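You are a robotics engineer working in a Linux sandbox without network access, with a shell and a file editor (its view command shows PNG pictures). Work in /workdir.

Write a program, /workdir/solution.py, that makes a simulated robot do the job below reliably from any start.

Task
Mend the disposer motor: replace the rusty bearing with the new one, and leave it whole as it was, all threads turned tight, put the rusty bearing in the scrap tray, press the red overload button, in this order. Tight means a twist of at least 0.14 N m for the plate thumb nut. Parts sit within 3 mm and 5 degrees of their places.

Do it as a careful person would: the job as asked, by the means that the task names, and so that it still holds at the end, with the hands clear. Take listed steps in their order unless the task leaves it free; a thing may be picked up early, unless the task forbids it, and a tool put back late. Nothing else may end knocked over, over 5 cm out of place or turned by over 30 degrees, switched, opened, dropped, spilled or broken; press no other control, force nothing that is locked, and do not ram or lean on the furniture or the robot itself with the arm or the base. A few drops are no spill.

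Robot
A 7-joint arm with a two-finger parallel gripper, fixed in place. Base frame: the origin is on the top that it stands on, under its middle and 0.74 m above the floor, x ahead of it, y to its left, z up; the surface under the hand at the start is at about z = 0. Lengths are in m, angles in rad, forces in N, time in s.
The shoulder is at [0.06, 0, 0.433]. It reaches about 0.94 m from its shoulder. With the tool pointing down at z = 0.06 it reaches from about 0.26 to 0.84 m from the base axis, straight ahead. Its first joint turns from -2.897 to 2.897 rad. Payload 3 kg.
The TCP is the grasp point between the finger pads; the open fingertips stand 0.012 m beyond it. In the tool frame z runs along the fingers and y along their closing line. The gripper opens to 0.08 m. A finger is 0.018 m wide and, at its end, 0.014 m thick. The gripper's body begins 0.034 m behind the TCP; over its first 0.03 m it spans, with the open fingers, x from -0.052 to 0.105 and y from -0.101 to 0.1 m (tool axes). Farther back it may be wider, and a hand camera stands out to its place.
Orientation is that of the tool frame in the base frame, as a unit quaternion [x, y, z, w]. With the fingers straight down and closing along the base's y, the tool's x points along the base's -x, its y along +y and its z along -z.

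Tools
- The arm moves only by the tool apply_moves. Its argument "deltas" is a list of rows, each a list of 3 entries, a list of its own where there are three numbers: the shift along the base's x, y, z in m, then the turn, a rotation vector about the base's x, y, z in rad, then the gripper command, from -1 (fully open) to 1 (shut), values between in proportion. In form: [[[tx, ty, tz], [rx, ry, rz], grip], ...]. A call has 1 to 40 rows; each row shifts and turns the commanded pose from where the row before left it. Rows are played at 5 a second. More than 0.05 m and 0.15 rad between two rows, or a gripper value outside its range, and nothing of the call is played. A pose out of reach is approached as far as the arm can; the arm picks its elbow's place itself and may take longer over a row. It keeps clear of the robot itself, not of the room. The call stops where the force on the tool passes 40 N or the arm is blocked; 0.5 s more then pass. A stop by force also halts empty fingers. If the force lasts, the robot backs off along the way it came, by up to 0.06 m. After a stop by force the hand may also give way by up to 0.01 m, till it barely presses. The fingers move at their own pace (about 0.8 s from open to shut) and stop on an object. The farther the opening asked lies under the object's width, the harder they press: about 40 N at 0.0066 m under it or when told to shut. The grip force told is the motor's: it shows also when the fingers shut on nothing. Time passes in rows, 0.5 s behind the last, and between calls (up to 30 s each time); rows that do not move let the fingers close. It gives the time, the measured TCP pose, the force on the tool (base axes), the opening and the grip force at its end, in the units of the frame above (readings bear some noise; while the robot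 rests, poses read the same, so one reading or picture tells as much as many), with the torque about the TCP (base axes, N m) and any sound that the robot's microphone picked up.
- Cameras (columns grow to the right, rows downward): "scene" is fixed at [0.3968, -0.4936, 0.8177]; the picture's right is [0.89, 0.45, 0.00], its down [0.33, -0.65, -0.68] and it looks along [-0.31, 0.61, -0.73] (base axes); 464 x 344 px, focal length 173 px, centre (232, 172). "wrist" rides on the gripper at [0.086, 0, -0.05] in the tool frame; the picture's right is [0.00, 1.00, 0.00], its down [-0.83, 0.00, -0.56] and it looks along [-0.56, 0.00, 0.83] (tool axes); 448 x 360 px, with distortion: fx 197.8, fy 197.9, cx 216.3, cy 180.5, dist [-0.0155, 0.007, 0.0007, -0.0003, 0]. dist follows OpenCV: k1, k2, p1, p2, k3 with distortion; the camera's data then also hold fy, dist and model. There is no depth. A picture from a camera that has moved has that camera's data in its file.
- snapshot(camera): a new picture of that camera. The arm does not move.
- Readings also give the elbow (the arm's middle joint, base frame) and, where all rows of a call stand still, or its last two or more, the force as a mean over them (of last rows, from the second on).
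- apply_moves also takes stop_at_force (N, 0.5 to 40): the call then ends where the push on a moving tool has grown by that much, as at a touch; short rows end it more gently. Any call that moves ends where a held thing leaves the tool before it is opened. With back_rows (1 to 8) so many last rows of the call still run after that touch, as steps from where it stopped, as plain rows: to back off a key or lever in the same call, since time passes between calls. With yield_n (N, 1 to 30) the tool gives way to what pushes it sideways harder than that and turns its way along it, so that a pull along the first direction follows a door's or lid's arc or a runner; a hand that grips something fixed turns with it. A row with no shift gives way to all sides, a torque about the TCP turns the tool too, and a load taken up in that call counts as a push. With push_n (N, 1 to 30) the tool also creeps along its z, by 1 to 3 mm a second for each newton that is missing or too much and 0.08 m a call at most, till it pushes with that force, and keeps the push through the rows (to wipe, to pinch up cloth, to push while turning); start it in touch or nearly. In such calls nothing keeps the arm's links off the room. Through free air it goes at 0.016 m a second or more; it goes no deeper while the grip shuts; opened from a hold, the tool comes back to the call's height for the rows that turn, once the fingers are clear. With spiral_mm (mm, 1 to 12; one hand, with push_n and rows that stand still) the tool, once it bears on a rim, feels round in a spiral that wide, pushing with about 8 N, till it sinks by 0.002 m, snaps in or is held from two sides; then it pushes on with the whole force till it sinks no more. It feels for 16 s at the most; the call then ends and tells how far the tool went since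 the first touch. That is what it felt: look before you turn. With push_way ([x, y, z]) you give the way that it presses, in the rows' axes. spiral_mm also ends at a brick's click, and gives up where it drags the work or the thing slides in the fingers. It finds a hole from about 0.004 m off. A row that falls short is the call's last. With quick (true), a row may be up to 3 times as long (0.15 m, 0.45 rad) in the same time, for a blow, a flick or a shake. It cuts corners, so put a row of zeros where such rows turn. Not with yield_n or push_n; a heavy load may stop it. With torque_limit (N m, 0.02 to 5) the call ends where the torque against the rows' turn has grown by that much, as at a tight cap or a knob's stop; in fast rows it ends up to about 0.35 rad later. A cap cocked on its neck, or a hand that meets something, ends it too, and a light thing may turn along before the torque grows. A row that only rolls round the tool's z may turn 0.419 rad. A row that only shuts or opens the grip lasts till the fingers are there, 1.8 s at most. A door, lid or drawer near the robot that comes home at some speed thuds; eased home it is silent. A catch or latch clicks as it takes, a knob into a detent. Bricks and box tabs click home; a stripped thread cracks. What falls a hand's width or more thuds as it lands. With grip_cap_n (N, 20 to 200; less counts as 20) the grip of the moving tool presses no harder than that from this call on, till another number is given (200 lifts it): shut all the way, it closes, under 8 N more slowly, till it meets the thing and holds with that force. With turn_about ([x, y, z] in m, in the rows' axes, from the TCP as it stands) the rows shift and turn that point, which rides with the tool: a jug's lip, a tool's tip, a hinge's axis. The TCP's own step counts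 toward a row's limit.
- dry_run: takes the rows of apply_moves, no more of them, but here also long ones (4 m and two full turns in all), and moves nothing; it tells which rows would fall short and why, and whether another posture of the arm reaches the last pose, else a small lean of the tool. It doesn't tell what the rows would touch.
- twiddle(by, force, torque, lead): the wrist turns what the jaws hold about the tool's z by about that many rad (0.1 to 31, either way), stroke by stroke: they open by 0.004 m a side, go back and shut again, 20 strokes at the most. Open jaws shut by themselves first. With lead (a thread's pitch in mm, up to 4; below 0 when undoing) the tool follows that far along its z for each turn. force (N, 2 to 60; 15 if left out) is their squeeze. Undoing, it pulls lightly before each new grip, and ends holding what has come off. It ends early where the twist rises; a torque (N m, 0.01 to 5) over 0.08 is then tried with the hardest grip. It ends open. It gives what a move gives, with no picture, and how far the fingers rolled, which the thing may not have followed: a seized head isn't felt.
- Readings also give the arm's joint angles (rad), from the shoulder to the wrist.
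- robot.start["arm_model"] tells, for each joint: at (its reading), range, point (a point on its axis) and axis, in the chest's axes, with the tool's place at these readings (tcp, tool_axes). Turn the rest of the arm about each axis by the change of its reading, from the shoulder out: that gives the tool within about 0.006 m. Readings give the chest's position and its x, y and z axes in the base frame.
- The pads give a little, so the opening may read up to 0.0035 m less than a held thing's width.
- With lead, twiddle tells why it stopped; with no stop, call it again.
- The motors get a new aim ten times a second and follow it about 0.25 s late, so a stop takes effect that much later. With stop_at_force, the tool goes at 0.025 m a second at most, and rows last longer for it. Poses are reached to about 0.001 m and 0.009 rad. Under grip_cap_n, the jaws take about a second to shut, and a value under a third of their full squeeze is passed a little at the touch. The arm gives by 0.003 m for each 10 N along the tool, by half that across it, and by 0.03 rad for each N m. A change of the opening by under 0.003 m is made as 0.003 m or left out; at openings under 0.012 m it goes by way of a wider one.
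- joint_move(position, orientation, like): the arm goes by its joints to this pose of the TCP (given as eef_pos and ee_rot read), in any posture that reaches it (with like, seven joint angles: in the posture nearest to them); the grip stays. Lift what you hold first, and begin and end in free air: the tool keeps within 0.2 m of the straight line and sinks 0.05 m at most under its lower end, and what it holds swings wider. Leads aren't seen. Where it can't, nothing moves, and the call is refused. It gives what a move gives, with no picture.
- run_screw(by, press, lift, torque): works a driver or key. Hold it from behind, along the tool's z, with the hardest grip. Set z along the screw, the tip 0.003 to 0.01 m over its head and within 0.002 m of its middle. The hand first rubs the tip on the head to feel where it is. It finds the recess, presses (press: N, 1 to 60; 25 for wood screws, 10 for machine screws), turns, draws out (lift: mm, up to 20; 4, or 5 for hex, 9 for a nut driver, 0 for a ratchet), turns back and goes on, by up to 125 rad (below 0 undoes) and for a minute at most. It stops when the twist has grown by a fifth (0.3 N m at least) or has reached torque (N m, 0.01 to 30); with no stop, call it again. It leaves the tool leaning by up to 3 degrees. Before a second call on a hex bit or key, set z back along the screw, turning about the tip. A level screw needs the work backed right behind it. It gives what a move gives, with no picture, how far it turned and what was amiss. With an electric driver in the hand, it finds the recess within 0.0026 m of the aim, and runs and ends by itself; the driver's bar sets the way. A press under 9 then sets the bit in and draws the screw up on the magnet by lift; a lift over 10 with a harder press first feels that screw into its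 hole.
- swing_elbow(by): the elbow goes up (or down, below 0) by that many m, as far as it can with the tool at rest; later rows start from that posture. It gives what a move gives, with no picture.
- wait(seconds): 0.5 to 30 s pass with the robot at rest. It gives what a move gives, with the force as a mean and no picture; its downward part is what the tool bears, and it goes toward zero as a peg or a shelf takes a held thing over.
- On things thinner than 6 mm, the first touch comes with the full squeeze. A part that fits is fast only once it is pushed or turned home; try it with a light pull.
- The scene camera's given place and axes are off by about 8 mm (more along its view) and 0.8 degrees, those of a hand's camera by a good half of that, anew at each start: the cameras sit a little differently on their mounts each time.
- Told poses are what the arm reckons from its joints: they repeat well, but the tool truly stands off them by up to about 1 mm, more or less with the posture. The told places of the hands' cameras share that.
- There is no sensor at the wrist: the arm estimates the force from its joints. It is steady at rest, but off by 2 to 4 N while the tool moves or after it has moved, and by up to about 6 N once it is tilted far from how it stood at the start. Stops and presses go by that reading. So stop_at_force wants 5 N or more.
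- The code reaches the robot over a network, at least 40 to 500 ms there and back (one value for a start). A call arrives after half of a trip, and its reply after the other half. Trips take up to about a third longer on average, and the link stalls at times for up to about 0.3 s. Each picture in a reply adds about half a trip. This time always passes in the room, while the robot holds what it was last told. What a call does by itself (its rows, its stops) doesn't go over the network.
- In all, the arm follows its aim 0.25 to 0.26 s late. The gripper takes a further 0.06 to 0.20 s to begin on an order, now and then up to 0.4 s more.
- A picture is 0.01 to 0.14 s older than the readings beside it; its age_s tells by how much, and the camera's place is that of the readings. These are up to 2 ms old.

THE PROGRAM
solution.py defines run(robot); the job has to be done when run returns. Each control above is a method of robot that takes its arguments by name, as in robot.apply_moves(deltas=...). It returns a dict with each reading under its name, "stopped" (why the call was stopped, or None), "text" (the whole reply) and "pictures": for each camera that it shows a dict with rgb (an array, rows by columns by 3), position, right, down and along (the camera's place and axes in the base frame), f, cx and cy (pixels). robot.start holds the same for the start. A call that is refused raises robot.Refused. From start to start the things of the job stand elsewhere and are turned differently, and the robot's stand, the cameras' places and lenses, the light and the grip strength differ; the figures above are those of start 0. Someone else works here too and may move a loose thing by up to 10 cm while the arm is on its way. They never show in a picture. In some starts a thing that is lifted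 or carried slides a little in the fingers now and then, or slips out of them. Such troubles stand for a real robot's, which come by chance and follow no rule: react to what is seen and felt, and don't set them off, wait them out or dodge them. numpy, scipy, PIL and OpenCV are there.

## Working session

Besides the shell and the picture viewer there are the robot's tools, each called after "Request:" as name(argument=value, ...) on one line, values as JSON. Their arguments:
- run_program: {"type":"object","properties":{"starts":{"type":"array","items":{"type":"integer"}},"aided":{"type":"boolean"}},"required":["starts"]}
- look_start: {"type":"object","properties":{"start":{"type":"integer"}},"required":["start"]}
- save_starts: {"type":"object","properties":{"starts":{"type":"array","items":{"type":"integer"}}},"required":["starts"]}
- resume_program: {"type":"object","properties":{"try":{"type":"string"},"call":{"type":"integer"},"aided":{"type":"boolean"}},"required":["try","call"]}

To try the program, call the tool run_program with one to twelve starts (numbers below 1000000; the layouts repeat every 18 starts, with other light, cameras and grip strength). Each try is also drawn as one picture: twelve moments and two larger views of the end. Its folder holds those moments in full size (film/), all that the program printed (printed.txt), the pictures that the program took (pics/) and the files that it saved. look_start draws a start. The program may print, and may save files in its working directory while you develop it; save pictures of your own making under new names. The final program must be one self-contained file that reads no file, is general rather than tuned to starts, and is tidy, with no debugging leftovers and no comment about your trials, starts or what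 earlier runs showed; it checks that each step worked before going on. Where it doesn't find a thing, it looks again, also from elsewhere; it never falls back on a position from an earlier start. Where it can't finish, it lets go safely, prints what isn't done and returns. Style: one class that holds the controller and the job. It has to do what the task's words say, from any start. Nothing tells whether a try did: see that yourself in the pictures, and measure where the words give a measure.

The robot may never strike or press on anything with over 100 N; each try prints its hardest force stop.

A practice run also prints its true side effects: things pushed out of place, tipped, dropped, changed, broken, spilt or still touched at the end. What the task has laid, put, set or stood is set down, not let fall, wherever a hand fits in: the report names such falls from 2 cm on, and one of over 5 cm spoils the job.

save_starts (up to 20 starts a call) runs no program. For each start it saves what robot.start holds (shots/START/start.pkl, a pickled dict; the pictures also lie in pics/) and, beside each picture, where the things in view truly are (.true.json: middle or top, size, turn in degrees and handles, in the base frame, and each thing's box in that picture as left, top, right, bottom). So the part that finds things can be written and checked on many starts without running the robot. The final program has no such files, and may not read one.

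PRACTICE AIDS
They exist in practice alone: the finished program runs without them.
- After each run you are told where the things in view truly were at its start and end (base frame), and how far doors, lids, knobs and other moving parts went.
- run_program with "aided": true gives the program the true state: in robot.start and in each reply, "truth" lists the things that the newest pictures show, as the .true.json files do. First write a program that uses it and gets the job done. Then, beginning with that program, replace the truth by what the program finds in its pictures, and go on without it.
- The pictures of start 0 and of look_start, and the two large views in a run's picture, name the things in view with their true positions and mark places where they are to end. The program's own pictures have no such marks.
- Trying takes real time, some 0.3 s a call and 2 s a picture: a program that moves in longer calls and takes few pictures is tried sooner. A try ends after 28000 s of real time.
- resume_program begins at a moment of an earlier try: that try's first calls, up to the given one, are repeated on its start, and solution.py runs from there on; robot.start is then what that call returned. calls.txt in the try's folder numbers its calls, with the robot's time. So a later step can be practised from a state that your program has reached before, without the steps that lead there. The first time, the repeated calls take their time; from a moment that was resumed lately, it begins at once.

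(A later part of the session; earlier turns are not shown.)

```bash
cd /workdir && cat src/20_vision.py src/30_find.py
```

```text
    # ------------------------------------------------------------------ pictures

    @staticmethod
    def develop(picture, gap=0.08):
        """A picture with its colour cast removed, as Lab and as hue and saturation."""
        rgb = picture["rgb"].astype(np.float32) / 255
        soft = cv2.GaussianBlur(rgb, (0, 0), 1.5)[::3, ::3].reshape(-1, 3)
        top = soft.max(1)
        grey = soft[(top > 0.15) & (top < 0.95) & (top - soft.min(1) < 0.3 * top)]
        if len(grey) > 200:
            rgb = rgb / np.median(grey / grey.mean(1, keepdims=True), axis=0).astype(np.float32)
        rgb = np.clip(rgb, 0, 1)
        hsv = cv2.cvtColor(cv2.GaussianBlur(rgb, (0, 0), 0.7), cv2.COLOR_RGB2HSV)
        return {
            "lab": cv2.GaussianBlur(cv2.cvtColor(rgb, cv2.COLOR_RGB2Lab), (0, 0), 0.6),
            "hsv": hsv,
            "axes": Rotation.from_matrix(
                np.column_stack([picture[k] for k in ("right", "down", "along")])).as_matrix(),
            "origin": np.array(picture["position"], float),
            "focal": (picture["f"], picture.get("fy", picture["f"])),
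            "centre": (picture["cx"], picture["cy"]),
            "dist": picture.get("dist", np.zeros(5)),
            "gap": gap,
        }

    def camera(self, view, mount=None):
        """The camera's true place and axes: the told ones with the mount's error taken out."""
        if view["gap"] is None:
            return view["origin"], view["axes"]
        mount = self.mount if mount is None else mount
        return (view["origin"] + view["axes"] @ mount[:3],
                view["axes"] @ Rotation.from_rotvec(mount[3:]).as_matrix())

    def project(self, view, points, mount=None):
        origin, axes = self.camera(view, mount)
        local = (np.asarray(points) - origin) @ axes
        depth = np.maximum(local[..., 2], 1e-4)
        x, y = np.clip(local[..., 0] / depth, -3, 3), np.clip(local[..., 1] / depth, -3, 3)
        k1, k2, p1, p2, k3 = view["dist"]
        rr = x * x + y * y
        scale = 1 + rr * (k1 + rr * (k2 + rr * k3))
        u = x * scale + 2 * p1 * x * y + p2 * (rr + 2 * x * x)
        v = y * scale + 2 * p2 * x * y + p1 * (rr + 2 * y * y)
        return np.stack([u, v], -1) * view["focal"] + view["centre"]

    @staticmethod
    def in_sight(view, pixels):
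        """Which pixels lie inside the picture and clear of the fingers."""
        rows, cols = view["lab"].shape[:2]
        u, v = pixels[..., 0], pixels[..., 1]
        seen = (u > 3) & (u < cols - 4) & (v > 3) & (v < rows - 4)
        if view["gap"] is not None:
            x = np.abs(u - view["centre"][0]) / view["focal"][0]
            y = (v - view["centre"][1]) / view["focal"][1]
            inner = 5 * view["gap"]
            fingers = (y > 0.28) & (x > inner - 0.07) & (x < inner + 0.24 + 1.3 * (y - 0.28))
            seen &= ~fingers & (y < 0.78)
        return seen

    @staticmethod
    def sample(image, pixels):
        """The image's values at these pixels, interpolated."""
        flat = pixels.reshape(-1, 2).astype(np.float32)
        count = len(flat)
        flat = np.resize(flat, (count // 1024 + 1, 1024, 2))
        values = cv2.remap(image, flat, None, cv2.INTER_LINEAR, borderMode=cv2.BORDER_REPLICATE)
        return values.reshape(-1, *image.shape[2:])[:count].reshape(pixels.shape[:-1] + image.shape[2:])

    @staticmethod
    def tint(view, colour):
        """How well each pixel has the named colour, from 0 to 1."""
        hue, spread, least = COLOURS[colour]
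        h, s, v = cv2.split(view["hsv"])
        off = np.abs((h - hue + 180) % 360 - 180)
        return (np.clip((spread - off) / 5 + 1, 0, 1) * np.clip((s - least) / 0.12 + 1, 0, 1)
                * np.clip(v / 0.05 - 1, 0, 1)).astype(np.float32)

    # ------------------------------------------------------------------ outlines

    @staticmethod
    def outline(shape):
        """Points along a shape's edges and the edges' directions, in the shape's frame."""
        points, tangents = [], []
        for x, y, z, radius in shape["circles"]:
            angle = np.linspace(0, 2 * np.pi, int(np.clip(radius * 3500, 28, 130)), endpoint=False)
            cos, sin = np.cos(angle), np.sin(angle)
            points.append(np.column_stack([x + radius * cos, y + radius * sin, z + 0 * cos]))
            tangents.append(np.column_stack([-sin, cos, 0 * cos]))
        for x0, x1, y0, y1, z in shape.get("boxes", ()):
            corners = np.array([[x0, y0, z], [x1, y0, z], [x1, y1, z], [x0, y1, z]])
            for start, side in zip(corners, np.roll(corners, -1, 0) - corners):
                length = np.linalg.norm(side)
                share = np.linspace(0.07, 0.93, int(np.clip(length * 400, 8, 30)))
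                points.append(start + share[:, None] * side)
                tangents.append(np.tile(side / length, (len(share), 1)))
        return np.vstack(points), np.vstack(tangents)

    @staticmethod
    def turn(pose):
        """The rotation of a pose [x, y, z, yaw, tilt about x, tilt about y]."""
        return (Rotation.from_rotvec([pose[4], pose[5], 0]) * Rotation.from_euler("z", pose[3])).as_matrix()

    def placed(self, pose, points):
        return np.asarray(points) @ self.turn(pose).T + pose[:3]

    def edges(self, view, shape, pose, mount=None, held=False):
        """The outline points that the view can show, with their pixels and the normals there."""
        points, tangents = self.outline(shape)
        eye = (self.camera(view, mount)[0] - pose[:3]) @ self.turn(pose)
        seen = np.ones(len(points), bool)
        slope = (eye - points)[:, :2] / np.maximum(eye[2] - points[:, 2:], 1e-4)
        for x, y, low, high, radius in shape["solids"]:
            first = np.maximum(low - points[:, 2], 0.0003)
            last = high - points[:, 2]
            offset = points[:, :2] - (x, y)
            rise = np.clip(-(offset * slope).sum(1) / ((slope ** 2).sum(1) + 1e-9), first, last)
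            seen &= (last < first) | (np.linalg.norm(offset + slope * rise[:, None], axis=1) > radius)
        pixels = self.project(view, self.placed(pose, points), mount)
        along = self.project(view, self.placed(pose, points + 1e-4 * tangents), mount) - pixels
        normals = along[:, ::-1] * (1, -1) / (np.linalg.norm(along, axis=1, keepdims=True) + 1e-12)
        if held:
            seen &= (np.abs(normals[:, 1]) > 0.45) | (np.hypot(*points[:, :2].T) < 0.4 * view["gap"])
        else:
            seen &= self.in_sight(view, pixels)
        return points[seen], pixels[seen], normals[seen]

    def contrast(self, view, pixels, normals, reach):
        """The colour step across each pixel along its normal, per pixel of distance."""
        step = self.sample(view["lab"], pixels + reach * normals) - self.sample(view["lab"], pixels - reach * normals)
        return np.linalg.norm(step, axis=-1) / (2 * reach)

    def snap(self, view, shape, pose, spread, step, held=False):
        """The pose, shifted within the spread, at which the outline lies best on the picture's edges."""
        points, _, normals = self.edges(view, shape, pose, held=held)
        if len(points) < 12:
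            return pose
        thin = slice(None, None, len(points) // 220 + 1)
        points, normals = self.placed(pose, points[thin]), normals[thin]
        ticks = [np.arange(-int(s / step), int(s / step) + 1) * step for s in spread]
        shifts = np.stack(np.meshgrid(*ticks), -1).reshape(-1, 3)
        if held:
            shifts = shifts @ view["tool"].T
        pixels = self.project(view, points + shifts[:, None])
        score = np.tanh(self.contrast(view, pixels, normals, 1.0) / 4).mean(1)
        return pose + np.r_[shifts[np.argmax(score)], 0, 0, 0]

    def measure(self, view, shape, pose, reach, mount=None, held=False):
        """For each outline point, the nearest clear edge of the picture along its normal."""
        points, pixels, normals = self.edges(view, shape, pose, mount, held)
        if not len(points):
            return points, pixels, normals, np.zeros(0)
        offsets = np.arange(-reach - 0.5, reach + 0.6, 0.5)
        across = pixels[:, None] + offsets[:, None] * normals[:, None]
        steps = self.contrast(view, across, normals[:, None], 0.6)
        peak = (steps[:, 1:-1] >= steps[:, :-2]) & (steps[:, 1:-1] > steps[:, 2:])
        merit = peak * np.tanh(steps[:, 1:-1] / 8) * np.exp(-0.5 * (offsets[1:-1] / (0.6 * reach)) ** 2)
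        index = np.arange(len(points))
        best = merit.argmax(1)
        before, top, after = (steps[index, best + k] for k in range(3))
        exact = offsets[best + 1] + 0.25 * np.clip((after - before) / (2 * top - before - after + 1e-6), -1, 1)
        weight = peak[index, best] * np.clip((top - 0.8) / 2.5, 0, 1)
        return points, pixels + exact[:, None] * normals, normals, weight

    def fit(self, views, shape, pose, slack, reaches=(3, 2, 1.5, 1.5), mount_slack=np.zeros(6), held=False):
        """Fits a shape's pose, and the camera's mount if that has slack, to the edges in the views.

        Returns the pose, the mount and the share of the outline that lies on an edge.
        """
        start = np.r_[pose, self.mount]
        slack = np.r_[slack, mount_slack]
        basis = np.eye(12)
        if held:
            tool = views[0]["tool"]
            basis[:3, :3], basis[4:6, 4:6] = tool, tool[:2, :2]
        basis = (basis * slack)[:, slack > 0]
        unknown = np.zeros(basis.shape[1])
        share = 0.0
        for reach in reaches:
            state = start + basis @ unknown
            found = [self.measure(view, shape, state[:6], reach, state[6:], held) for view in views]
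            weight = np.concatenate([f[3] for f in found])
            if len(weight) < 12:
                return pose, self.mount, 0.0

            def misses(values):
                trial = start + basis @ values
                return np.concatenate([
                    ((self.project(view, self.placed(trial[:6], f[0]), trial[6:]) - f[1]) * f[2]).sum(1)
                    for view, f in zip(views, found)])

            miss = misses(unknown)
            slopes = np.column_stack([(misses(unknown + 0.01 * e) - miss) / 0.01 for e in np.eye(len(unknown))])
            for _ in range(6):
                firm = weight / (1 + (miss / (0.22 * reach)) ** 2) / EDGE_NOISE ** 2
                change = -np.linalg.solve(slopes.T @ (firm[:, None] * slopes) + np.eye(len(unknown)),
                                          slopes.T @ (firm * miss) + unknown)
                unknown, miss = unknown + change, miss + slopes @ change
            share = float(np.mean(weight * (np.abs(miss) < 0.7)))
        state = start + basis @ unknown
        return state[:6], state[6:], share
    # ------------------------------------------------------------------ finding things

    def plan_view(self, view, centre, half, z, cell):
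        """The pixels of a level square grid round the centre, and the grid's points."""
        ticks = np.arange(-int(half / cell), int(half / cell) + 1) * cell
        x, y = np.meshgrid(centre[0] + ticks, centre[1] + ticks)
        points = np.stack([x, y, np.full_like(x, z)], -1)
        return self.project(view, points).astype(np.float32), points

    def round_places(self, view, shape, centre, radius, floor, count):
        """The places where the shape's top circles fit the picture's edges best."""
        circles = [c for c in shape["circles"] if c[:2] == (0, 0)]
        z = circles[0][2]
        radii = [c[3] for c in circles if abs(c[2] - z) < 0.0015]
        origin = self.camera(view)[0]
        cell = max(radius / 170, 0.8 * (origin[2] - floor - z) / view["focal"][0], max(radii) / 40)
        pixels, points = self.plan_view(view, centre, radius + max(radii), floor + z, cell)
        lab = cv2.GaussianBlur(self.sample(view["lab"], pixels), (0, 0), 0.8)
        gy, gx = np.gradient(lab, axis=(0, 1))
        norm = self.in_sight(view, pixels) / ((gx * gx + gy * gy).sum(-1) + 1.5 ** 2)
        ticks = np.arange(-int(max(radii) / cell) - 3, int(max(radii) / cell) + 4)
        x, y = np.meshgrid(ticks, ticks)
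        ring = sum(np.exp(-0.5 * (np.hypot(x, y) - r / cell) ** 2) for r in radii)
        angle = 2 * np.arctan2(y, x)
        score = sum(cv2.filter2D((field * norm).astype(np.float32), -1, ring * wave / ring.sum(),
                                 borderType=cv2.BORDER_CONSTANT)
                    for field, wave in (((gx * gx - gy * gy).sum(-1), np.cos(angle)),
                                        (2 * (gx * gy).sum(-1), np.sin(angle))))
        if not shape.get("keyed"):
            spot = shape["spots"][0]
            band = np.exp(-0.5 * (np.hypot(x, y) - spot[3] / cell) ** 2)
            tint = self.sample(self.tint(view, spot[4]), pixels)
            score *= 0.5 + cv2.filter2D(tint, -1, band / band.sum())
        score[np.linalg.norm(points[..., :2] - centre[:2], axis=-1) > radius] = 0
        peaks = np.argwhere((score == cv2.dilate(score, np.ones((9, 9)))) & (score > 0.04))
        peaks = sorted(peaks, key=lambda p: -score[tuple(p)])[:count]
        return [points[tuple(p)][:2] for p in peaks]

    def colour_match(self, view, shape, poses):
        """How well the shape's coloured spots are matched at each pose."""
        x, y, z, radius, colour = shape["spots"][0]
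        angle = np.linspace(0, 2 * np.pi, 24, endpoint=False)
        ring = np.column_stack([x + radius * np.cos(angle), y + radius * np.sin(angle), z + 0 * angle])
        pixels = self.project(view, [self.placed(pose, ring) for pose in poses])
        return self.sample(self.tint(view, colour), pixels).mean(1)

    def evenness(self, view, shape, pose):
        """How much of the colour on a round part's top depends on nothing but the distance from its axis."""
        *_, z, radius = shape["circles"][0]
        angle = np.linspace(0, 2 * np.pi, 24, endpoint=False)
        radii = np.linspace(0.1, 1.0, 12)[:, None] * radius
        points = np.stack([radii * np.cos(angle), radii * np.sin(angle), z + 0 * radii * angle], -1)
        lab = self.sample(view["lab"], self.project(view, self.placed(pose, points)))
        return float(lab.mean(1).var(0).sum() / (lab.reshape(-1, 3).var(0).sum() + 1.0))

    def behind_motor(self, view, points):
        """Which of the points on the bench the motor hides from the camera."""
        origin = self.camera(view)[0]
        hidden = False
        for z in np.linspace(0, MOTOR_HEIGHT, 10):
            ray = points[..., :2] + (origin[:2] - points[..., :2]) * z / origin[2]
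            hidden = hidden | (np.linalg.norm(ray - self.motor[:2], axis=-1) < MOTOR_RADIUS + 0.01)
        return hidden & (points[..., 2] < 0.1) & (origin[2] > MOTOR_HEIGHT)

    def best_turn(self, view, shape, pose):
        """The pose turned so that the shape's off-centre marks lie on the picture's."""
        points, tangents = self.outline(dict(shape, circles=[c for c in shape["circles"] if c[:2] != (0, 0)]))
        poses = [np.r_[pose[:3], yaw, 0, 0] for yaw in np.arange(-np.pi, np.pi, 0.035)]
        pixels = self.project(view, [self.placed(p, points) for p in poses])
        along = self.project(view, [self.placed(p, points + 1e-4 * tangents) for p in poses]) - pixels
        normals = along[..., ::-1] * (1, -1) / (np.linalg.norm(along, axis=-1, keepdims=True) + 1e-12)
        edge = (np.tanh(self.contrast(view, pixels, normals, 1.5) / 3) * self.in_sight(view, pixels)).mean(1)
        return poses[int(np.argmax(edge + 0.3 * self.colour_match(view, shape, poses)))]

    def sightings(self, view, shape, centre, radius, floor=0.0, count=4):
        """Poses of the shape near the centre in a view, each with its quality, the best first."""
        keyed = shape.get("keyed", False)
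        rough = 0.003 if self.calibrated and view["gap"] is not None else 0.012
        found = []
        for place in self.round_places(view, shape, centre, radius, floor, count):
            pose = np.r_[place, floor, 0, 0, 0]
            if keyed:
                pose = self.best_turn(view, shape, pose)
                pose = self.snap(view, shape, pose, (rough, rough, rough), rough / 3)
            pose, _, share = self.fit([view], shape, pose, [0.004, 0.004, rough, 0.05 * keyed, 0, 0])
            match = self.colour_match(view, shape, [pose])[0]
            shown = self.in_sight(view, self.project(view, self.placed(pose, self.outline(shape)[0]))).mean()
            if share > 0.35 and match > 0.25 and shown > 0.55 and (keyed or not self.behind_motor(view, pose[:3])):
                evenness = 1.0 if keyed else self.evenness(view, shape, pose)
                found.append((share * min(1.0, match + 0.6) * min(1.0, evenness + 0.35), pose))
        return sorted(found, key=lambda item: -item[0])

    def motor_shape(self):
        """The motor with the parts that are on it now."""
        shape = {key: list(value) if isinstance(value, list) else value for key, value in HOUSING.items()}
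        shape["boxes"] = list(HOUSING["boxes"])
        if "plate" not in self.fitted:
            shape["circles"] += OPEN_TOP
            return shape
        for seat in ("plate", "near stud", "far stud"):
            if seat in self.fitted:
                part, (x, _, z) = PARTS[self.fitted[seat]], SEATS[seat]
                shape["circles"] += [(c[0] + x, c[1], c[2] + z, c[3]) for c in part["circles"]]
                shape["boxes"] += [(*b[:4], b[4] + z) for b in part.get("boxes", ())]
                shape["solids"] += [(s[0] + x, s[1], s[2] + z, s[3] + z, s[4]) for s in part["solids"]]
        return shape

    def seat(self, name):
        return self.placed(self.motor, SEATS[name])

    def find_motor(self):
        """Finds the motor in the first pictures, else by looking all round, and goes over it."""
        pictures = self.robot.start["pictures"]

        def views():
            yield self.develop(pictures["wrist"], self.state["finger_gap"])
            yield self.develop(pictures["scene"], None)
            for height, lean in ((0.4, 0.0), (0.36, 0.3)):
                self.go(self.at_height(height))
                for turn in (0.0, 1.5, 3.0, -1.5):
                    if self.glide(np.r_[self.aim[:3], self.polar(self.aim)[1] + turn, lean]):
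                        yield self.look()

        shape = self.motor_shape()
        for view in views():
            for _, pose in self.sightings(view, shape, SHOULDER, 0.72, count=6)[:2]:
                if self.polar(pose)[0] < 0.3:
                    continue
                self.motor = pose
                self.go(self.at_height(min(self.aim[2], 0.4)))
                above = self.look_down(pose[:2] - 0.04 * self.heading(self.polar(pose)[1]))
                seen = self.sightings(above, shape, pose, 0.15)
                if seen and seen[0][0] > 0.5:
                    self.motor = seen[0][1] * (1, 1, 0, 1, 0, 0)
                    self.mount[2] += seen[0][1][2]
                    return above
        raise RuntimeError("the motor was not found")

    def calibrate(self):
        """Finds how the hand camera truly sits, from views of the motor with the hand turned and shifted."""
        shape = self.motor_shape()
        marks, rough_mount = self.outline(shape)[0][::10], self.mount
        for _ in range(3):
            angle = self.polar(self.motor)[1]
            views, pixels = [], []
            for turn, side, z in ((-1.4, 0.045, 0.25), (-0.3, -0.045, 0.23), (0.8, 0.0, 0.215),
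                                  (1.9, 0.045, 0.23), (3.0, -0.045, 0.25)):
                place = self.motor[:2] + side * self.heading(angle + np.pi / 2)
                self.travel([*place, z, angle + turn, 0])
                view = self.look()
                seen = self.sightings(view, shape, self.motor, 0.13, count=2)
                if seen:
                    pose = self.fit([view], shape, seen[0][1], [0.005, 0.005, 0.005, 0.03, 0.02, 0.02])[0]
                    views.append(view)
                    pixels.append(self.project(view, self.placed(pose, marks)))
                    self.motor = pose * (1, 1, 0, 1, 0, 0)
            if len(views) < 4:
                continue

            def misses(values):
                points = self.placed(np.r_[values[:2], 0, values[2], 0, 0], marks)
                return np.concatenate([(self.project(view, points, values[3:]) - seen).ravel()
                                       for view, seen in zip(views, pixels)] + [values[3:] / 0.005])

            guess = least_squares(misses, np.r_[self.motor[[0, 1, 3]], np.zeros(6)], loss="cauchy", x_scale=0.01).x
            self.mount = guess[3:]
            pose, self.mount, share = self.fit(
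                views, shape, np.r_[guess[:2], 0, guess[2], 0, 0], [0.005, 0.005, 0, 0.03, 0.002, 0.002],
                mount_slack=np.repeat([0.005, 0.01], 3))
            if share > 0.55:
                self.motor, self.calibrated = pose * (1, 1, 0, 1, 0, 0), True
                return
            self.mount = rough_mount
        raise RuntimeError("the hand camera could not be calibrated on the motor")

    def check_motor(self, view, keep=False):
        """Measures the motor's place again; tells whether it still stands where it stood."""
        shape = self.motor_shape()
        pose, _, share = self.fit([view], shape, self.motor, [0.002, 0.002, 0.0005, 0.01, 0, 0], (4, 2.5, 1.5, 1.5))
        if share > 0.45:
            if not keep or np.linalg.norm((pose - self.motor)[:2]) > 0.0025:
                self.motor = pose * (1, 1, 0, 1, 0, 0)
            return True
        for height in (None, 0.33, 0.4):
            if height:
                view = self.look_down(self.motor, height)
            seen = self.sightings(view, shape, self.motor, 0.2)
            if seen and seen[0][0] > 0.4:
                self.motor = seen[0][1] * (1, 1, 0, 1, 0, 0)
                return False
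        raise RuntimeError("the motor is not where it stood and was not found again")

    def find_tray(self, view, centre, radius):
        """The middle and the rim of the red scrap tray in a view, or None."""
        cell = 0.002
        pixels, points = self.plan_view(view, centre, radius + 0.09, SCRAP_RIM - 0.004, cell)
        red = (self.sample(self.tint(view, "red"), pixels) > 0.5) & self.in_sight(view, pixels)
        red = cv2.morphologyEx(red.astype(np.uint8), cv2.MORPH_OPEN, np.ones((3, 3)))
        for contour in cv2.findContours(red, cv2.RETR_EXTERNAL, cv2.CHAIN_APPROX_SIMPLE)[0]:
            box = cv2.minAreaRect(contour)
            if cv2.contourArea(contour) * cell ** 2 > 0.007 and 0.09 < min(box[1]) * cell <= max(box[1]) * cell < 0.16:
                corners = points[0, 0, :2] + cv2.boxPoints(box) * cell
                return {"middle": corners.mean(0),
                        "rim": np.linspace(corners, np.roll(corners, 1, 0), 20).reshape(-1, 2)}
        return None

    def map_bench(self, views):
        """Maps how far each place on the bench is from its edge and from the things on it."""
        cell = 0.004
        plain, covered, slopes = 0, 0, []
        for view in views:
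            pixels, points = self.plan_view(view, self.motor, 0.56, 0.0, cell)
            origin = self.camera(view)[0]
            seen = self.in_sight(view, pixels) & (np.linalg.norm(points - origin, axis=-1) < 0.75)
            seen &= ~self.behind_motor(view, points)
            lab = self.sample(view["lab"], pixels)
            odd = (np.hypot(lab[..., 1], lab[..., 2]) > 9) | (lab[..., 0] < 0.45 * np.median(lab[seen][:, 0]))
            gy, gx = np.gradient(cv2.GaussianBlur(lab[..., 0], (0, 0), 1.0))
            even = cv2.erode((seen & ~odd).astype(np.uint8), np.ones((9, 9))) > 0
            slopes.append(np.column_stack([points[even][:, :2], gx[even], gy[even]]))
            plain = plain | (seen & ~odd)
            covered = covered | (seen & odd)
        points = points[..., :2]
        covered = cv2.morphologyEx(covered.astype(np.uint8), cv2.MORPH_OPEN, np.ones((2, 2)))
        on_bench = [self.motor[:2]] + [item["pose"][:2] for item in self.lying]
        on_bench += [self.tray["middle"]] if self.tray else []
        inside = np.full(covered.shape, np.inf)
        for normal, offset in self.bench_edges(np.vstack(slopes), np.array(on_bench + [np.zeros(2)])):
            inside = np.minimum(inside, offset - points @ normal)
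        unknown = cv2.morphologyEx(covered, cv2.MORPH_OPEN, np.ones((4, 4))) * (inside > 0)
        for place, size in zip(on_bench, (0.16, 0.11, 0.11)):
            unknown[np.linalg.norm(points - place, axis=-1) < size] = 0
        covered = cv2.morphologyEx(covered, cv2.MORPH_CLOSE, cv2.getStructuringElement(cv2.MORPH_ELLIPSE, (17, 17)))
        room, elbow_room = (cv2.distanceTransform(free.astype(np.uint8), cv2.DIST_L2, 5) * cell
                            for free in ((plain > 0) & (covered == 0), unknown == 0))
        kept = np.s_[::2, ::2]
        self.bench = {"points": points[kept].reshape(-1, 2), "room": room[kept].ravel(),
                      "elbow room": elbow_room[kept].ravel(), "inside": inside[kept].ravel()}

    @staticmethod
    def bench_edges(slopes, on_bench):
        """Long, sharp, straight lines that leave the given places well on one side."""
        best = []
        for angle in np.radians(np.arange(0, 360, 0.5)):
            normal = np.array([np.cos(angle), np.sin(angle)])
            least = (on_bench @ normal).max() + 0.1
            bins = np.round((slopes[:, :2] @ normal - least) / 0.004).astype(int) + 6
            kept = (bins >= 0) & (bins < 130)
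            total = np.bincount(bins[kept], np.tanh(slopes[kept, 2:] @ normal / 0.8), 130)
            score = np.abs(total[4:-4] - (total[:-8] + total[8:]) / 2)
            best.append((score.max(), normal, least + (score.argmax() - 2) * 0.004))
        edges = []
        for score, normal, offset in sorted(best, key=lambda line: -line[0]):
            if score > 45 and all(normal @ other < 0.7 for other, _ in edges):
                edges.append((normal, offset))
        return edges

    def free_spots(self, name):
        """Places on the bench for a part, the best first: near the motor, in easy reach, clear of everything."""
        points = self.bench["points"]
        half = MOTOR_RADIUS if name == "plate" else 0.025
        reach = np.linalg.norm(points - SHOULDER, axis=1)
        away = np.linalg.norm(points - self.motor[:2], axis=1)
        sideways = np.abs((points - self.motor[:2]) @ self.heading(self.polar(self.motor)[1] + np.pi / 2))
        room = np.minimum(self.bench["room"], self.bench["inside"] - 0.005) - half
        cost = (np.abs(away - 0.215) + 0.3 * np.abs(reach - 0.5) + 3 * np.maximum(0.34 - reach, 0)
                - 0.7 * np.minimum(self.bench["inside"] - half, 0.07)
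                - np.minimum(self.bench["elbow room"], 0.2) - 2 * np.minimum(sideways, 0.14))
        taken = [(item["pose"][:2], item["name"]) for item in self.lying]
        if name != "plate":
            if self.fitted.get("plate") and "new bearing" not in self.fitted.values():
                taken += [(spot, "plate") for spot in self.free_spots("plate")[:1]]
            cost += sum(0.4 * np.linalg.norm(points - place, axis=1) for place, other in taken if other == "plate")
        for place, other in taken:
            size = MOTOR_RADIUS if other == "plate" else 0.025
            room = np.minimum(room, np.linalg.norm(points - place, axis=1) - size - half)
        usable = (room > 0.006) & (reach > 0.3) & (reach < 0.72) & (away > 0.19) & (self.bench["elbow room"] > 0.11)
        spots = []
        for spot in points[usable][np.argsort((cost - 3 * np.minimum(room, 0.02))[usable])]:
            if len(spots) < 6 and all(np.linalg.norm(spot - other) > 0.04 for other in spots):
                yaws = self.wrist_yaws(spot, np.arange(0, 6.28, 0.4))
                if any(self.clearance(np.r_[spot, PARTS[name]["grasp"], yaw, 0]) > 0.02 for yaw in yaws):
                    spots.append(spot)
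        return spots

    def survey(self):
        """Finds the motor, the scrap tray, the new bearing and room to lay parts down."""
        views = [self.find_motor()]
        outward = self.heading(self.polar(self.motor)[1])
        views.append(self.look_down(self.motor[:2] + 0.14 * outward))
        views.append(self.look_down(self.motor[:2] - 0.24 * outward))
        self.calibrate()
        for view in views:
            self.tray = self.find_tray(view, self.motor, 0.5) or self.tray
        spare = {"name": "new bearing", "pose": np.r_[self.motor[:2] - 0.24 * outward, 0, 0, 0, 0]}
        seen = [s for view in views for s in self.sightings(view, PARTS["new bearing"], self.motor, 0.42, count=10)]
        quality, pose = max(seen, key=lambda s: s[0], default=(0, None))
        if quality > 0.5:
            spare["pose"] = pose
        else:
            self.search(spare)
        spare["pose"][2] = TRAY_FLOOR
        self.lying = [spare]
        self.map_bench(views)
        if not self.free_spots("plate"):
            raise RuntimeError("there is no room on the bench for the plate")
```

```bash
cd /workdir && cat src/40_hold.py src/50_job.py; cat build.sh lg.sh tracer.py
```

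```text
    # ------------------------------------------------------------------ taking up and setting down

    def note_hold(self, name, pose):
        """Remembers how the part at this pose sits in the hand."""
        tool = self.tool.as_matrix()
        self.held, self.hold = name, (tool.T @ (pose[:3] - self.tcp), tool.T @ self.turn(pose))

    def held_pose(self):
        tool = self.tool.as_matrix()
        axes = tool @ self.hold[1]
        tilt = np.cross((0, 0, 1), axes[:, 2])
        tilt *= np.arccos(np.clip(axes[2, 2], -1, 1)) / (np.linalg.norm(tilt) + 1e-9)
        level = Rotation.from_rotvec(-tilt).as_matrix() @ axes
        return np.r_[self.tcp + tool @ self.hold[0], np.arctan2(level[1, 0], level[0, 0]), tilt[:2]]

    def check_hold(self, view):
        """Measures how the part sits in the fingers now; tells whether it could be made out."""
        shape, pose = PARTS[self.held], self.held_pose()
        yaw = 0.03 * shape.get("keyed", False)
        fitted, _, share = self.fit([view], shape, pose, [0.001, 0.001, 0.0002, yaw, 0.005, 0.005], held=True)
        if share < 0.5:
            pose = self.snap(view, shape, pose, (0.008, 0, 0.008), 0.001, held=True)
            slid, _, better = self.fit([view], shape, pose, [0.002, 0.001, 0.002, 3 * yaw, 0.03, 0.2], held=True)
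            if better > share + 0.08:
                fitted, share = slid, better
        if share > 0.35:
            self.note_hold(self.held, fitted)
        return share > 0.35

    def carrying(self, place, yaw):
        """The stance that holds the part level at the place."""
        offset, axes = self.hold
        lean = np.arctan2(axes[0, 2], -axes[2, 2])
        lean *= abs(lean) > 0.04
        return np.r_[place - self.attitude(yaw, lean).apply(offset), yaw, lean]

    def grasping(self, name, pose, yaw, lean=0.0):
        """The stance that takes a part by its sides with the fingertips just over its underside."""
        turn = self.attitude(yaw, lean)
        lowest = turn.apply([-np.sign(lean) * FINGER_HALF_WIDTH, 0, FINGERTIP])
        on_axis = turn.apply([-lean / 0.75 * FINGER_HALF_WIDTH, 0, FINGERTIP])
        return np.r_[pose[:2] - on_axis[:2], pose[2] + PARTS[name]["grasp"] - FINGERTIP - lowest[2], yaw, lean]

    def roomiest(self, name, stances, item=None):
        """A few unlike ones of the stances, with room for the hand and for the fingers round the part."""
        ring = np.array([self.heading(angle) for angle in np.linspace(0, 2 * np.pi, 80)])
        board = self.outline(HOUSING)[0]
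        things = [self.placed(self.motor, board)[:, :2]] + ([self.tray["rim"]] if self.tray else [])
        things += [other["pose"][:2] + PARTS[other["name"]]["circles"][0][3] * ring
                   for other in self.lying if other is not item]
        things = np.vstack(things)
        fingers = (FINGER_HALF_WIDTH, (PARTS[name]["width"] + SPARE_GAP) / 2 + FINGER_THICKNESS)
        rated = []
        for stance in stances:
            offsets = (things - stance[:2]) @ np.column_stack([self.heading(stance[3] + k) for k in (0, np.pi / 2)])
            finger_room = np.linalg.norm(np.maximum(np.abs(offsets) - fingers, 0), axis=1).min()
            room = self.clearance(stance)
            tried = item and any(abs(np.sin(stance[3] - yaw)) < 0.4 for yaw in item.get("blocked", ()))
            if room > MARGIN and finger_room > 0 and not tried:
                turning = abs(stance[3] - self.polar(stance)[1] - np.mean(WRIST_TURN))
                rated.append((min(room, 0.03) + 2 * min(finger_room, 0.008) - 0.002 * turning, stance))
        chosen = []
        for _, stance in sorted(rated, key=lambda pair: -pair[0]):
            if all(abs(stance[3] - other[3]) > 0.35 for other in chosen):
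                chosen.append(stance)
        return chosen[:4]

    def grasps(self, item):
        """Stances to take a lying part, the upright ones first."""
        name, pose = item["name"], item["pose"]
        yaws = self.wrist_yaws(pose)
        if name == "plate":
            turns = [t for t in np.arange(4) * np.pi / 2 if self.wrist_yaws(self.motor, [self.motor[3] + t])]
            yaws = self.wrist_yaws(pose, pose[3] + np.array(turns))
        for lean in (0.0, -0.12, 0.25, -0.25, 0.4, 0.55, -0.4, 0.7):
            yield from self.roomiest(name, [self.grasping(name, pose, yaw, lean) for yaw in yaws], item)

    def search(self, item):
        """Looks for a part from above: where it was last seen, then all round the motor."""
        name, last = item["name"], item["pose"].copy()
        angle = self.polar(self.motor)[1]
        places = [last[:2]] + [self.motor[:2] + 0.19 * self.heading(angle + k * np.pi / 2) for k in (3, 2, 0, 1)]
        taken = [other["pose"][:2] for other in self.lying if other is not item] + item.get("not at", [])
        for place in places:
            view = self.look_down(place, 0.29)
            for quality, pose in self.sightings(view, PARTS[name], place, 0.22, count=10):
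                if quality > 0.4 and all(np.linalg.norm(pose[:2] - other) > 0.012 for other in taken):
                    item["pose"], item["blocked"] = pose, []
                    return
        raise RuntimeError(f"the {name} was not found")

    def pick(self, name):
        """Takes up a lying part, and looks for it again where it is not found."""
        item = next(item for item in self.lying if item["name"] == name)
        shape = PARTS[name]
        for _ in range(5):
            self.jaws(shape["width"] + SPARE_GAP)
            stance = self.go_down(self.grasps(item), 0.1 if name == "plate" else 0.065)
            view = self.look()
            seen = self.sightings(view, shape, item["pose"], 0.025, item["pose"][2])
            if seen:
                moved = seen[0][1] - item["pose"]
                item["pose"] = seen[0][1]
                turned = ((moved[3] + np.pi) % (2 * np.pi) - np.pi) * (name == "plate")
                if np.linalg.norm(moved[:2]) < 0.008 and abs(turned) < 0.15:
                    self.close_on(item, view, stance[3] + turned, stance[4])
            self.rise()
            if self.held:
                return
            if not seen:
                item.setdefault("not at", []).append(item["pose"][:2])
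                self.search(item)
        raise RuntimeError(f"the {name} could not be taken up")

    def close_on(self, item, view, yaw, lean):
        """Goes down round a part that the view shows, checks its place again and grips it."""
        name, shape = item["name"], PARTS[item["name"]]
        keyed = shape.get("keyed", False)
        floor = min(FLOORS, key=lambda z: abs(z - item["pose"][2]))
        pose = self.fit([view], shape, np.r_[item["pose"][:2], floor, item["pose"][3:]],
                        [0.003, 0.003, 0.001, 0.03 * keyed, 0, 0])[0]
        stance = self.grasping(name, pose, yaw, lean)
        self.go(stance + (0, 0, 0.025, 0, 0))
        views = [view, self.look()]
        pose, _, share = self.fit(views, shape, pose, [0.002, 0.002, 0.002, 0.03 * keyed, 0, 0])
        if share < 0.5:
            return
        item["pose"] = pose
        stance = self.grasping(name, pose, yaw, lean)
        self.go(stance + (0, 0, 0.02, 0, 0))
        if self.touch(stance[2], 8) and self.tcp[2] > stance[2] + 0.003:
            item.setdefault("blocked", []).append(yaw)
            return
        self.settle()
        self.jaws(0)
        if not self.gripping(name):
            self.jaws(shape["width"] + SPARE_GAP)
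            return
        self.lying = [other for other in self.lying if other is not item]
        self.note_hold(name, pose)
        self.check_hold(self.look())

    def set_down(self, places):
        """Sets the held part down at the first of the places that the arm can get to."""
        name = self.held
        stance = self.go_down((stance for place in places for stance in self.roomiest(
            name, [self.carrying(place, yaw) for yaw in self.wrist_yaws(place)])), 0.04)
        place = stance[:3] + self.attitude(*stance[3:]).apply(self.hold[0])
        self.check_hold(self.look())
        stance = self.carrying(place, stance[3])
        self.go(stance + (0, 0, 0.02, 0, 0))
        if not self.touch(stance[2] - 0.008) or self.held_pose()[2] > place[2] + 0.006:
            self.bench["room"] = np.minimum(self.bench["room"],
                                            np.linalg.norm(self.bench["points"] - place[:2], axis=1))
            raise RuntimeError(f"the place for the {name} was not free")
        pose = self.held_pose()
        self.jaws(PARTS[name]["width"] + SPARE_GAP)
        self.lying.append({"name": name, "pose": np.r_[pose[:2], place[2], pose[3], 0, 0]})
        self.rise()

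    def lay_aside(self):
        self.set_down(np.r_[spot, 0.0] for spot in self.free_spots(self.held))

    # ------------------------------------------------------------------ the job

    def seat_yaw(self, seat):
        """The hand's yaw at a seat: square to the plate's boss, or with the fingers clear of the posts."""
        if seat == "plate":
            turns = np.array([self.aim[3] - self.held_pose()[3]] if self.held else [0, np.pi])
        elif "stud" in seat:
            turns = np.array([np.pi * (seat == "near stud"), np.pi / 2, -np.pi / 2])
        else:
            turns = np.arctan2(BUTTON[1], BUTTON[0]) + np.array([0, np.pi])
        easy = self.polar(self.seat(seat))[1] + np.mean(WRIST_TURN)
        return easy + min((self.motor[3] + turns - easy + np.pi) % (2 * np.pi) - np.pi, key=abs)

    def go_over(self, seat):
        """Goes over a seat and measures the motor's place from there; returns the view."""
        for _ in range(3):
            self.travel([*self.seat(seat)[:2], TRANSIT, self.seat_yaw(seat), 0])
            view = self.look()
            if self.held == "plate" or self.check_motor(view):
                return view
        raise RuntimeError("the motor's place could not be measured")

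    def seated(self, seat, name):
        """Whether the part is seen on its seat, level and at the right height."""
        view = self.go_over(seat)
        pose = np.r_[self.seat(seat), self.motor[3], 0, 0]
        fitted, _, share = self.fit([view], PARTS[name], pose, [0.0005, 0.0005, 0.002, 0.03 * (seat == "plate"), 0, 0])
        return share > 0.4 and np.linalg.norm(fitted[:3] - pose[:3]) < 0.002

    def stroke(self, direction, height):
        """Winds the open hand back, grips the nut at this height and turns it; returns the turn."""
        start, end = STROKE[::direction]
        self.jaws(PARTS["nut"]["width"] + 0.008)
        self.roll(start)
        self.go(self.at_height(height))
        self.jaws(0)
        if not self.gripping("nut"):
            raise RuntimeError("a thumb nut was not gripped")
        if direction > 0:
            self.go(self.at_height(height - THREAD_PITCH))
        return self.roll(end)

    def unscrew(self):
        """Turns the nut between the fingers until a light pull lifts it; ends holding it."""
        bottom, risen = self.aim[2], 0.0
        while risen < 2 * THREAD_RUN:
            risen += self.stroke(-1, bottom + min(risen, THREAD_RUN)) / (2 * np.pi) * THREAD_PITCH
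            if risen > THREAD_RUN + THREAD_PITCH and not self.touch(self.aim[2] + 0.008, 8, 0.001):
                return
        raise RuntimeError("a thumb nut did not come off")

    def tighten(self, seat):
        """Runs the nut between the fingers down, until it is twice found to bear the tightening twist."""
        bottom = self.seat(seat)[2] + PARTS["nut"]["grasp"]
        left, proofs = THREAD_RUN, 0
        while left > -THREAD_RUN:
            left -= self.stroke(1, bottom + max(left, THREAD_PITCH)) / (2 * np.pi) * THREAD_PITCH
            if left < 0:
                self.jaws(PARTS["nut"]["width"] + 0.008)
                self.roll(np.mean(STROKE) - 0.7)
                self.state = self.robot.twiddle(by=1.4, force=25, torque=TIGHT_TORQUE)
                proofs = proofs + 1 if "torque asked" in (self.state["stopped"] or "") else 0
                place, self.gap = self.aim[:3], self.state["finger_gap"]
                self.follow_arm()
                self.go(np.r_[place, self.aim[3], 0])
                if proofs == 2:
                    return
        raise RuntimeError("a thumb nut did not get tight")

    def take_off(self, seat):
        """Takes the part off a seat and lays it aside."""
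        if seat in self.fitted:
            name = self.fitted[seat]
            self.jaws(PARTS[name]["width"] + SPARE_GAP)
            self.go_over(seat)
            pose = np.r_[self.seat(seat), self.motor[3], 0, 0]
            stance = self.grasping(name, pose, self.seat_yaw(seat))
            self.go(np.r_[stance[:2], POST_TOP + FINGERTIP + 0.01, stance[3:]])
            self.settle()
            if self.touch(stance[2], 8) and self.tcp[2] > stance[2] + 0.003:
                raise RuntimeError(f"the fingers did not get down round the {name}")
            self.settle()
            if name == "nut":
                self.unscrew()
                pose[:3] = self.tcp - (0, 0, PARTS[name]["grasp"])
            self.jaws(0)
            if not self.gripping(name):
                raise RuntimeError(f"the {name} was not gripped")
            self.note_hold(name, pose)
            del self.fitted[seat]
            if not self.glide(self.at_height(POST_TOP + FINGERTIP + 0.012), step=0.005, stop_at_force=20):
                self.fitted[seat] = name
                self.jaws(PARTS[name]["width"] + SPARE_GAP)
                raise RuntimeError(f"the {name} sticks")
            self.go(self.at_height(TRANSIT))
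        if self.held:
            self.lay_aside()

    def thread_on(self, seat):
        """Lowers the held part over its post, feeling for it at a catch; returns its height over the seat."""
        def height():
            return self.held_pose()[2] - self.seat(seat)[2]

        depth = THREAD_RUN if self.held == "nut" else 0.0
        force = 6 if self.held == "nut" else 10
        self.touch(self.aim[2] - height() - 0.005, force)
        for _ in range(2):
            if height() < depth + 0.003:
                break
            self.play(self.still(3), push_n=force, spiral_mm=4)
            self.follow_arm()
            if height() > depth + 0.003:
                self.touch(self.aim[2] - height() - 0.005, force)
        return height() - depth

    def put_on(self, seat, name):
        """Fetches a part and seats it; a nut is also turned tight."""
        if seat in self.fitted:
            self.take_off(seat)
        if self.held:
            self.lay_aside()
        if name == "plate":
            self.go_over(seat)
        self.pick(name)
        if abs(self.carrying(self.tcp, 0)[4]) > 0.1:
            self.lay_aside()
            self.pick(name)
        self.check_hold(self.go_over(seat))
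        self.go(self.carrying(np.r_[self.seat(seat)[:2], POST_TOP + 0.008], self.seat_yaw(seat)))
        view = self.look()
        if name != "plate" and not self.check_motor(view):
            raise RuntimeError("the motor has moved")
        self.check_hold(view)
        self.go(self.carrying(np.r_[self.seat(seat)[:2], POST_TOP + 0.005], self.seat_yaw(seat)))
        self.settle(0.0002)
        if self.thread_on(seat) > 0.003:
            raise RuntimeError(f"the {name} did not go down onto its seat")
        self.fitted[seat] = name
        if name == "nut":
            self.tighten(seat)
        self.jaws(PARTS[name]["width"] + SPARE_GAP)
        self.go(self.at_height(TRANSIT))
        if not self.seated(seat, name):
            raise RuntimeError(f"the {name} is not seen on its seat")

    def go_over_tray(self):
        """Goes over the scrap tray and measures its place, looking round for it if it is gone."""
        outward = self.heading(self.polar(self.motor)[1])
        last = self.tray["middle"] if self.tray else self.motor[:2] + 0.24 * outward
        sideways = 0.12 * outward[::-1] * (1, -1)
        for place, height in ((last, TRANSIT), (last, 0.33), (last + sideways, 0.33), (last - sideways, 0.33)):
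            radius, angle = self.polar(place)
            self.travel([*SHOULDER + min(radius, 0.7) * self.heading(angle), height, angle, 0])
            tray = self.find_tray(self.look(), place, 0.3)
            if tray:
                self.tray = tray
                return
        raise RuntimeError("the scrap tray was not found")

    def scrap(self):
        """Sets the rusty bearing down in the scrap tray."""
        if not self.held:
            self.pick("rusty bearing")
        self.go_over_tray()
        outward = self.heading(self.polar(self.tray["middle"])[1])
        self.set_down([np.r_[self.tray["middle"] + shift * outward, TRAY_FLOOR] for shift in (0, -0.02, 0.02)])
        self.go_over_tray()
        if np.linalg.norm(self.lying[-1]["pose"][:2] - self.tray["middle"]) > 0.04:
            raise RuntimeError("the rusty bearing is not in the scrap tray")

    def press_button(self):
        """Presses the overload button home with the shut fingertips."""
        self.go_over("plate")
        self.jaws(0)
        button = self.placed(self.motor, BUTTON)
        self.go(np.r_[button[:2], button[2] + FINGERTIP + 0.012, self.aim[3:]])
        self.settle()
        self.touch(button[2] + FINGERTIP - BUTTON_TRAVEL - 0.006, 14)
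        depth = button[2] + FINGERTIP - self.tcp[2]
        self.go(self.at_height(TRANSIT))
        if depth < 0.5 * BUTTON_TRAVEL:
            raise RuntimeError("the button did not go down")

    def steps(self):
        yield "find the motor and the trays", self.survey
        for seat in ("near stud", "far stud", "plate", "collar", "bearing"):
            yield f"take off the {self.fitted[seat]}", lambda seat=seat: self.take_off(seat)
        for seat, name in (("bearing", "new bearing"), ("collar", "collar"), ("plate", "plate"),
                           ("near stud", "nut"), ("far stud", "nut")):
            yield f"fit the {name}", lambda seat=seat, name=name: self.put_on(seat, name)
        yield "put the rusty bearing in the scrap tray", self.scrap
        yield "press the overload button", self.press_button

    def recover(self):
        """Brings the hand up, and finds a part that has slipped out of it."""
        if self.held and not self.gripping(self.held):
            self.lying.append({"name": self.held, "pose": np.r_[self.tcp[:2], 0, 0, 0, 0], "lost": True})
            self.jaws(0.04)
        if self.gap == 0 and not self.held:
            self.jaws(self.state["finger_gap"] + SPARE_GAP)
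        self.rise()
        self.straighten()
        for item in self.lying:
            if item.get("lost"):
                self.search(item)
                del item["lost"]

    def attempt(self, step):
        """Does a step, starting it over after a mishap; returns the last trouble if it never works."""
        trouble = None
        for _ in range(5):
            try:
                self.recover()
                step()
                return None
            except (RuntimeError, self.robot.Refused) as error:
                trouble = error
        return trouble

    def withdraw(self):
        """Lays down whatever is still held and takes the hand away."""
        if self.held:
            self.lay_aside()
        self.jaws(0.08)
        self.go(self.at_height(0.33))

    def mend(self):
        steps = list(self.steps())
        for done, (_, step) in enumerate(steps):
            trouble = self.attempt(step)
            if trouble:
                print(f"Stopped because {trouble}. Not done:", "; ".join(label for label, _ in steps[done:]))
                break
        else:
            print("The motor is mended, the rusty bearing is scrapped and the button is pressed.")
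        self.lying = [item for item in self.lying if not item.get("lost")]
        self.attempt(self.withdraw)


def run(robot):
    MotorMender(robot).mend()
#!/bin/bash
# build.sh [dev|final] [extra file]
cd /workdir
if [ "$1" = final ]; then cat src/*.py > solution.py; else cat src/*.py tracer.py $2 > solution.py; fi
python3 -m py_compile solution.py && wc -l solution.py
#!/bin/bash
# lg.sh run [n last lines] [width]
awk '/Traceback/{exit} {print}' /workdir/runs/$1/log.txt | sed -e 's/apply //' -e "s/'stop_at_force'/saf/" -e 's/the force on the tool changed by as much as was asked.*/TOUCH/' -e "s/ 0.0000 0.0000/ 0 0/g" -e "s/('disposer motor'/(mot/; s/('otor end plate'/(pl/; s/('late thumb nut'/(nut/g; s/('verload button'[^)]*)//; s/('jam scrap'[^)]*)//" | tail -${2:-40} | cut -c1-${3:-220}


# ---- development tracer
import pickle as _pk, traceback as _tb
_LOG = open("log.txt", "w"); _LOOKS = []; _DEPTH = [0]; _N = [0]; _TRUTH = [None]
def _fmt(v):
        if "lab" in v: return "view%d" % v.get("n", -1)
        if "circles" in v: return "shape"
        return "{" + ",".join(f"{k}:{_fmt(x)}" for k, x in v.items()) + "}"
    if isinstance(v, np.ndarray): return "[" + " ".join("%.4f" % x for x in v.ravel()[:9]) + "]"
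    if isinstance(v, (list, tuple)): return "(" + ",".join(_fmt(x) for x in v[:6]) + ")"
    if isinstance(v, (float, np.floating)): return "%.4g" % v
    return str(v)[:160]
def _say(*a): print(" " * _DEPTH[0] + " ".join(map(str, a)), file=_LOG, flush=True)
class _Robot:
    def __init__(s, r, m): s._r = r; s._m = m; s.start = r.start; s.Refused = r.Refused
    def __getattr__(s, name):
        def call(**k):
            r = getattr(s._r, name)(**k); _N[0] += 1
            if name == "snapshot":
                M = s._m[0]
                _LOOKS.append(dict(n=_N[0], state={a: b for a, b in M.state.items() if a not in ("pictures", "truth")}, mount=M.mount.copy(), motor=None if M.motor is None else M.motor.copy(), held=M.held, hold=M.hold, fitted=dict(M.fitted), lying=[dict(i) for i in M.lying], truth=r.get("truth")))
                tr = [(t["name"][-14:], t.get("centre"), t.get("yaw")) + ((t["tilt"],) if t.get("tilt") else ()) for t in r.get("truth") or [] if not any(w in t["name"] for w in ("leaflet", "shirt"))]
                _say(f"#{_N[0]} snap", *tr)
            elif name == "dry_run":
                _say(f"#{_N[0]} dry", r["text"][:110].replace("\n", " "))
            else:
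                opt = {a: b for a, b in k.items() if a != "deltas"}
                txt = [l for l in r["text"].split("\n") if l.strip() and not l.startswith(("chest", "elbow", "joint", "clock", "eef_pos", "ee_rot", "force:", "torque:", "finger_gap", "gripper_force", "mean force", "stops so"))]
                _say(f"#{_N[0]} {name[:5]} t={r['clock']:.0f} n={len(k.get('deltas', []))} {opt or ''} p={_fmt(np.array(r['eef_pos']))} f={np.round(r['force'], 1).tolist()} tz={r['torque'][2]:.2f} gap={r['finger_gap']} j={np.round(r['joint angles'], 1).tolist()}".replace(", ", ","), *txt)
            return r
        return call
def _wrap(name, both):
    f = getattr(MotorMender, name)
    def g(self, *a, **k):
        if both: _say(">", name, *[_fmt(x) for x in a if not hasattr(x, "__next__")])
        _DEPTH[0] += both
        try: r = f(self, *a, **k)
        except Exception as e:
            _say("!!", name, repr(e)); raise
        finally: _DEPTH[0] -= both
        if name == "look": r["n"] = _N[0]
        elif name == "fit":
            if _DEPTH[0] < 50: _say("fit", _fmt(a[0]), "d=", np.round((r[0] - a[2]) * 1000, 1).tolist(), "%.2f" % r[2])
        elif name == "check_hold": _say("< check_hold", r, np.round(self.hold[0] * 1000, 1), np.round(self.hold[1][:2, 2], 3))
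        elif r is not None: _say("<", name, _fmt(r))
        return r
    setattr(MotorMender, name, g)
_sight = MotorMender.sightings
def _quiet(self, *a, **k):
    _DEPTH[0] += 50
    try: r = _sight(self, *a, **k)
    finally: _DEPTH[0] -= 50
    _say("sightings", _fmt(a[0]), _fmt(r)); return r
MotorMender.sightings = _quiet
for _n in "survey calibrate take_off put_on pick close_on set_down search thread_on scrap press_button seated unscrew hunt right_up tighten".split():
    if hasattr(MotorMender, _n): _wrap(_n, 1)
for _n in "look fit check_hold go_down".split(): _wrap(_n, 0)
def run(robot):
    box = []
    M = MotorMender(_Robot(robot, box)); box.append(M)
    try: (globals().get("experiment") or MotorMender.mend)(M)
    except Exception as e:
        _say(_tb.format_exc()); print("EXC", repr(e)[:150])
    _say("mount", _fmt(M.mount))
    _pk.dump(_LOOKS, open("looks.pkl", "wb"))
```

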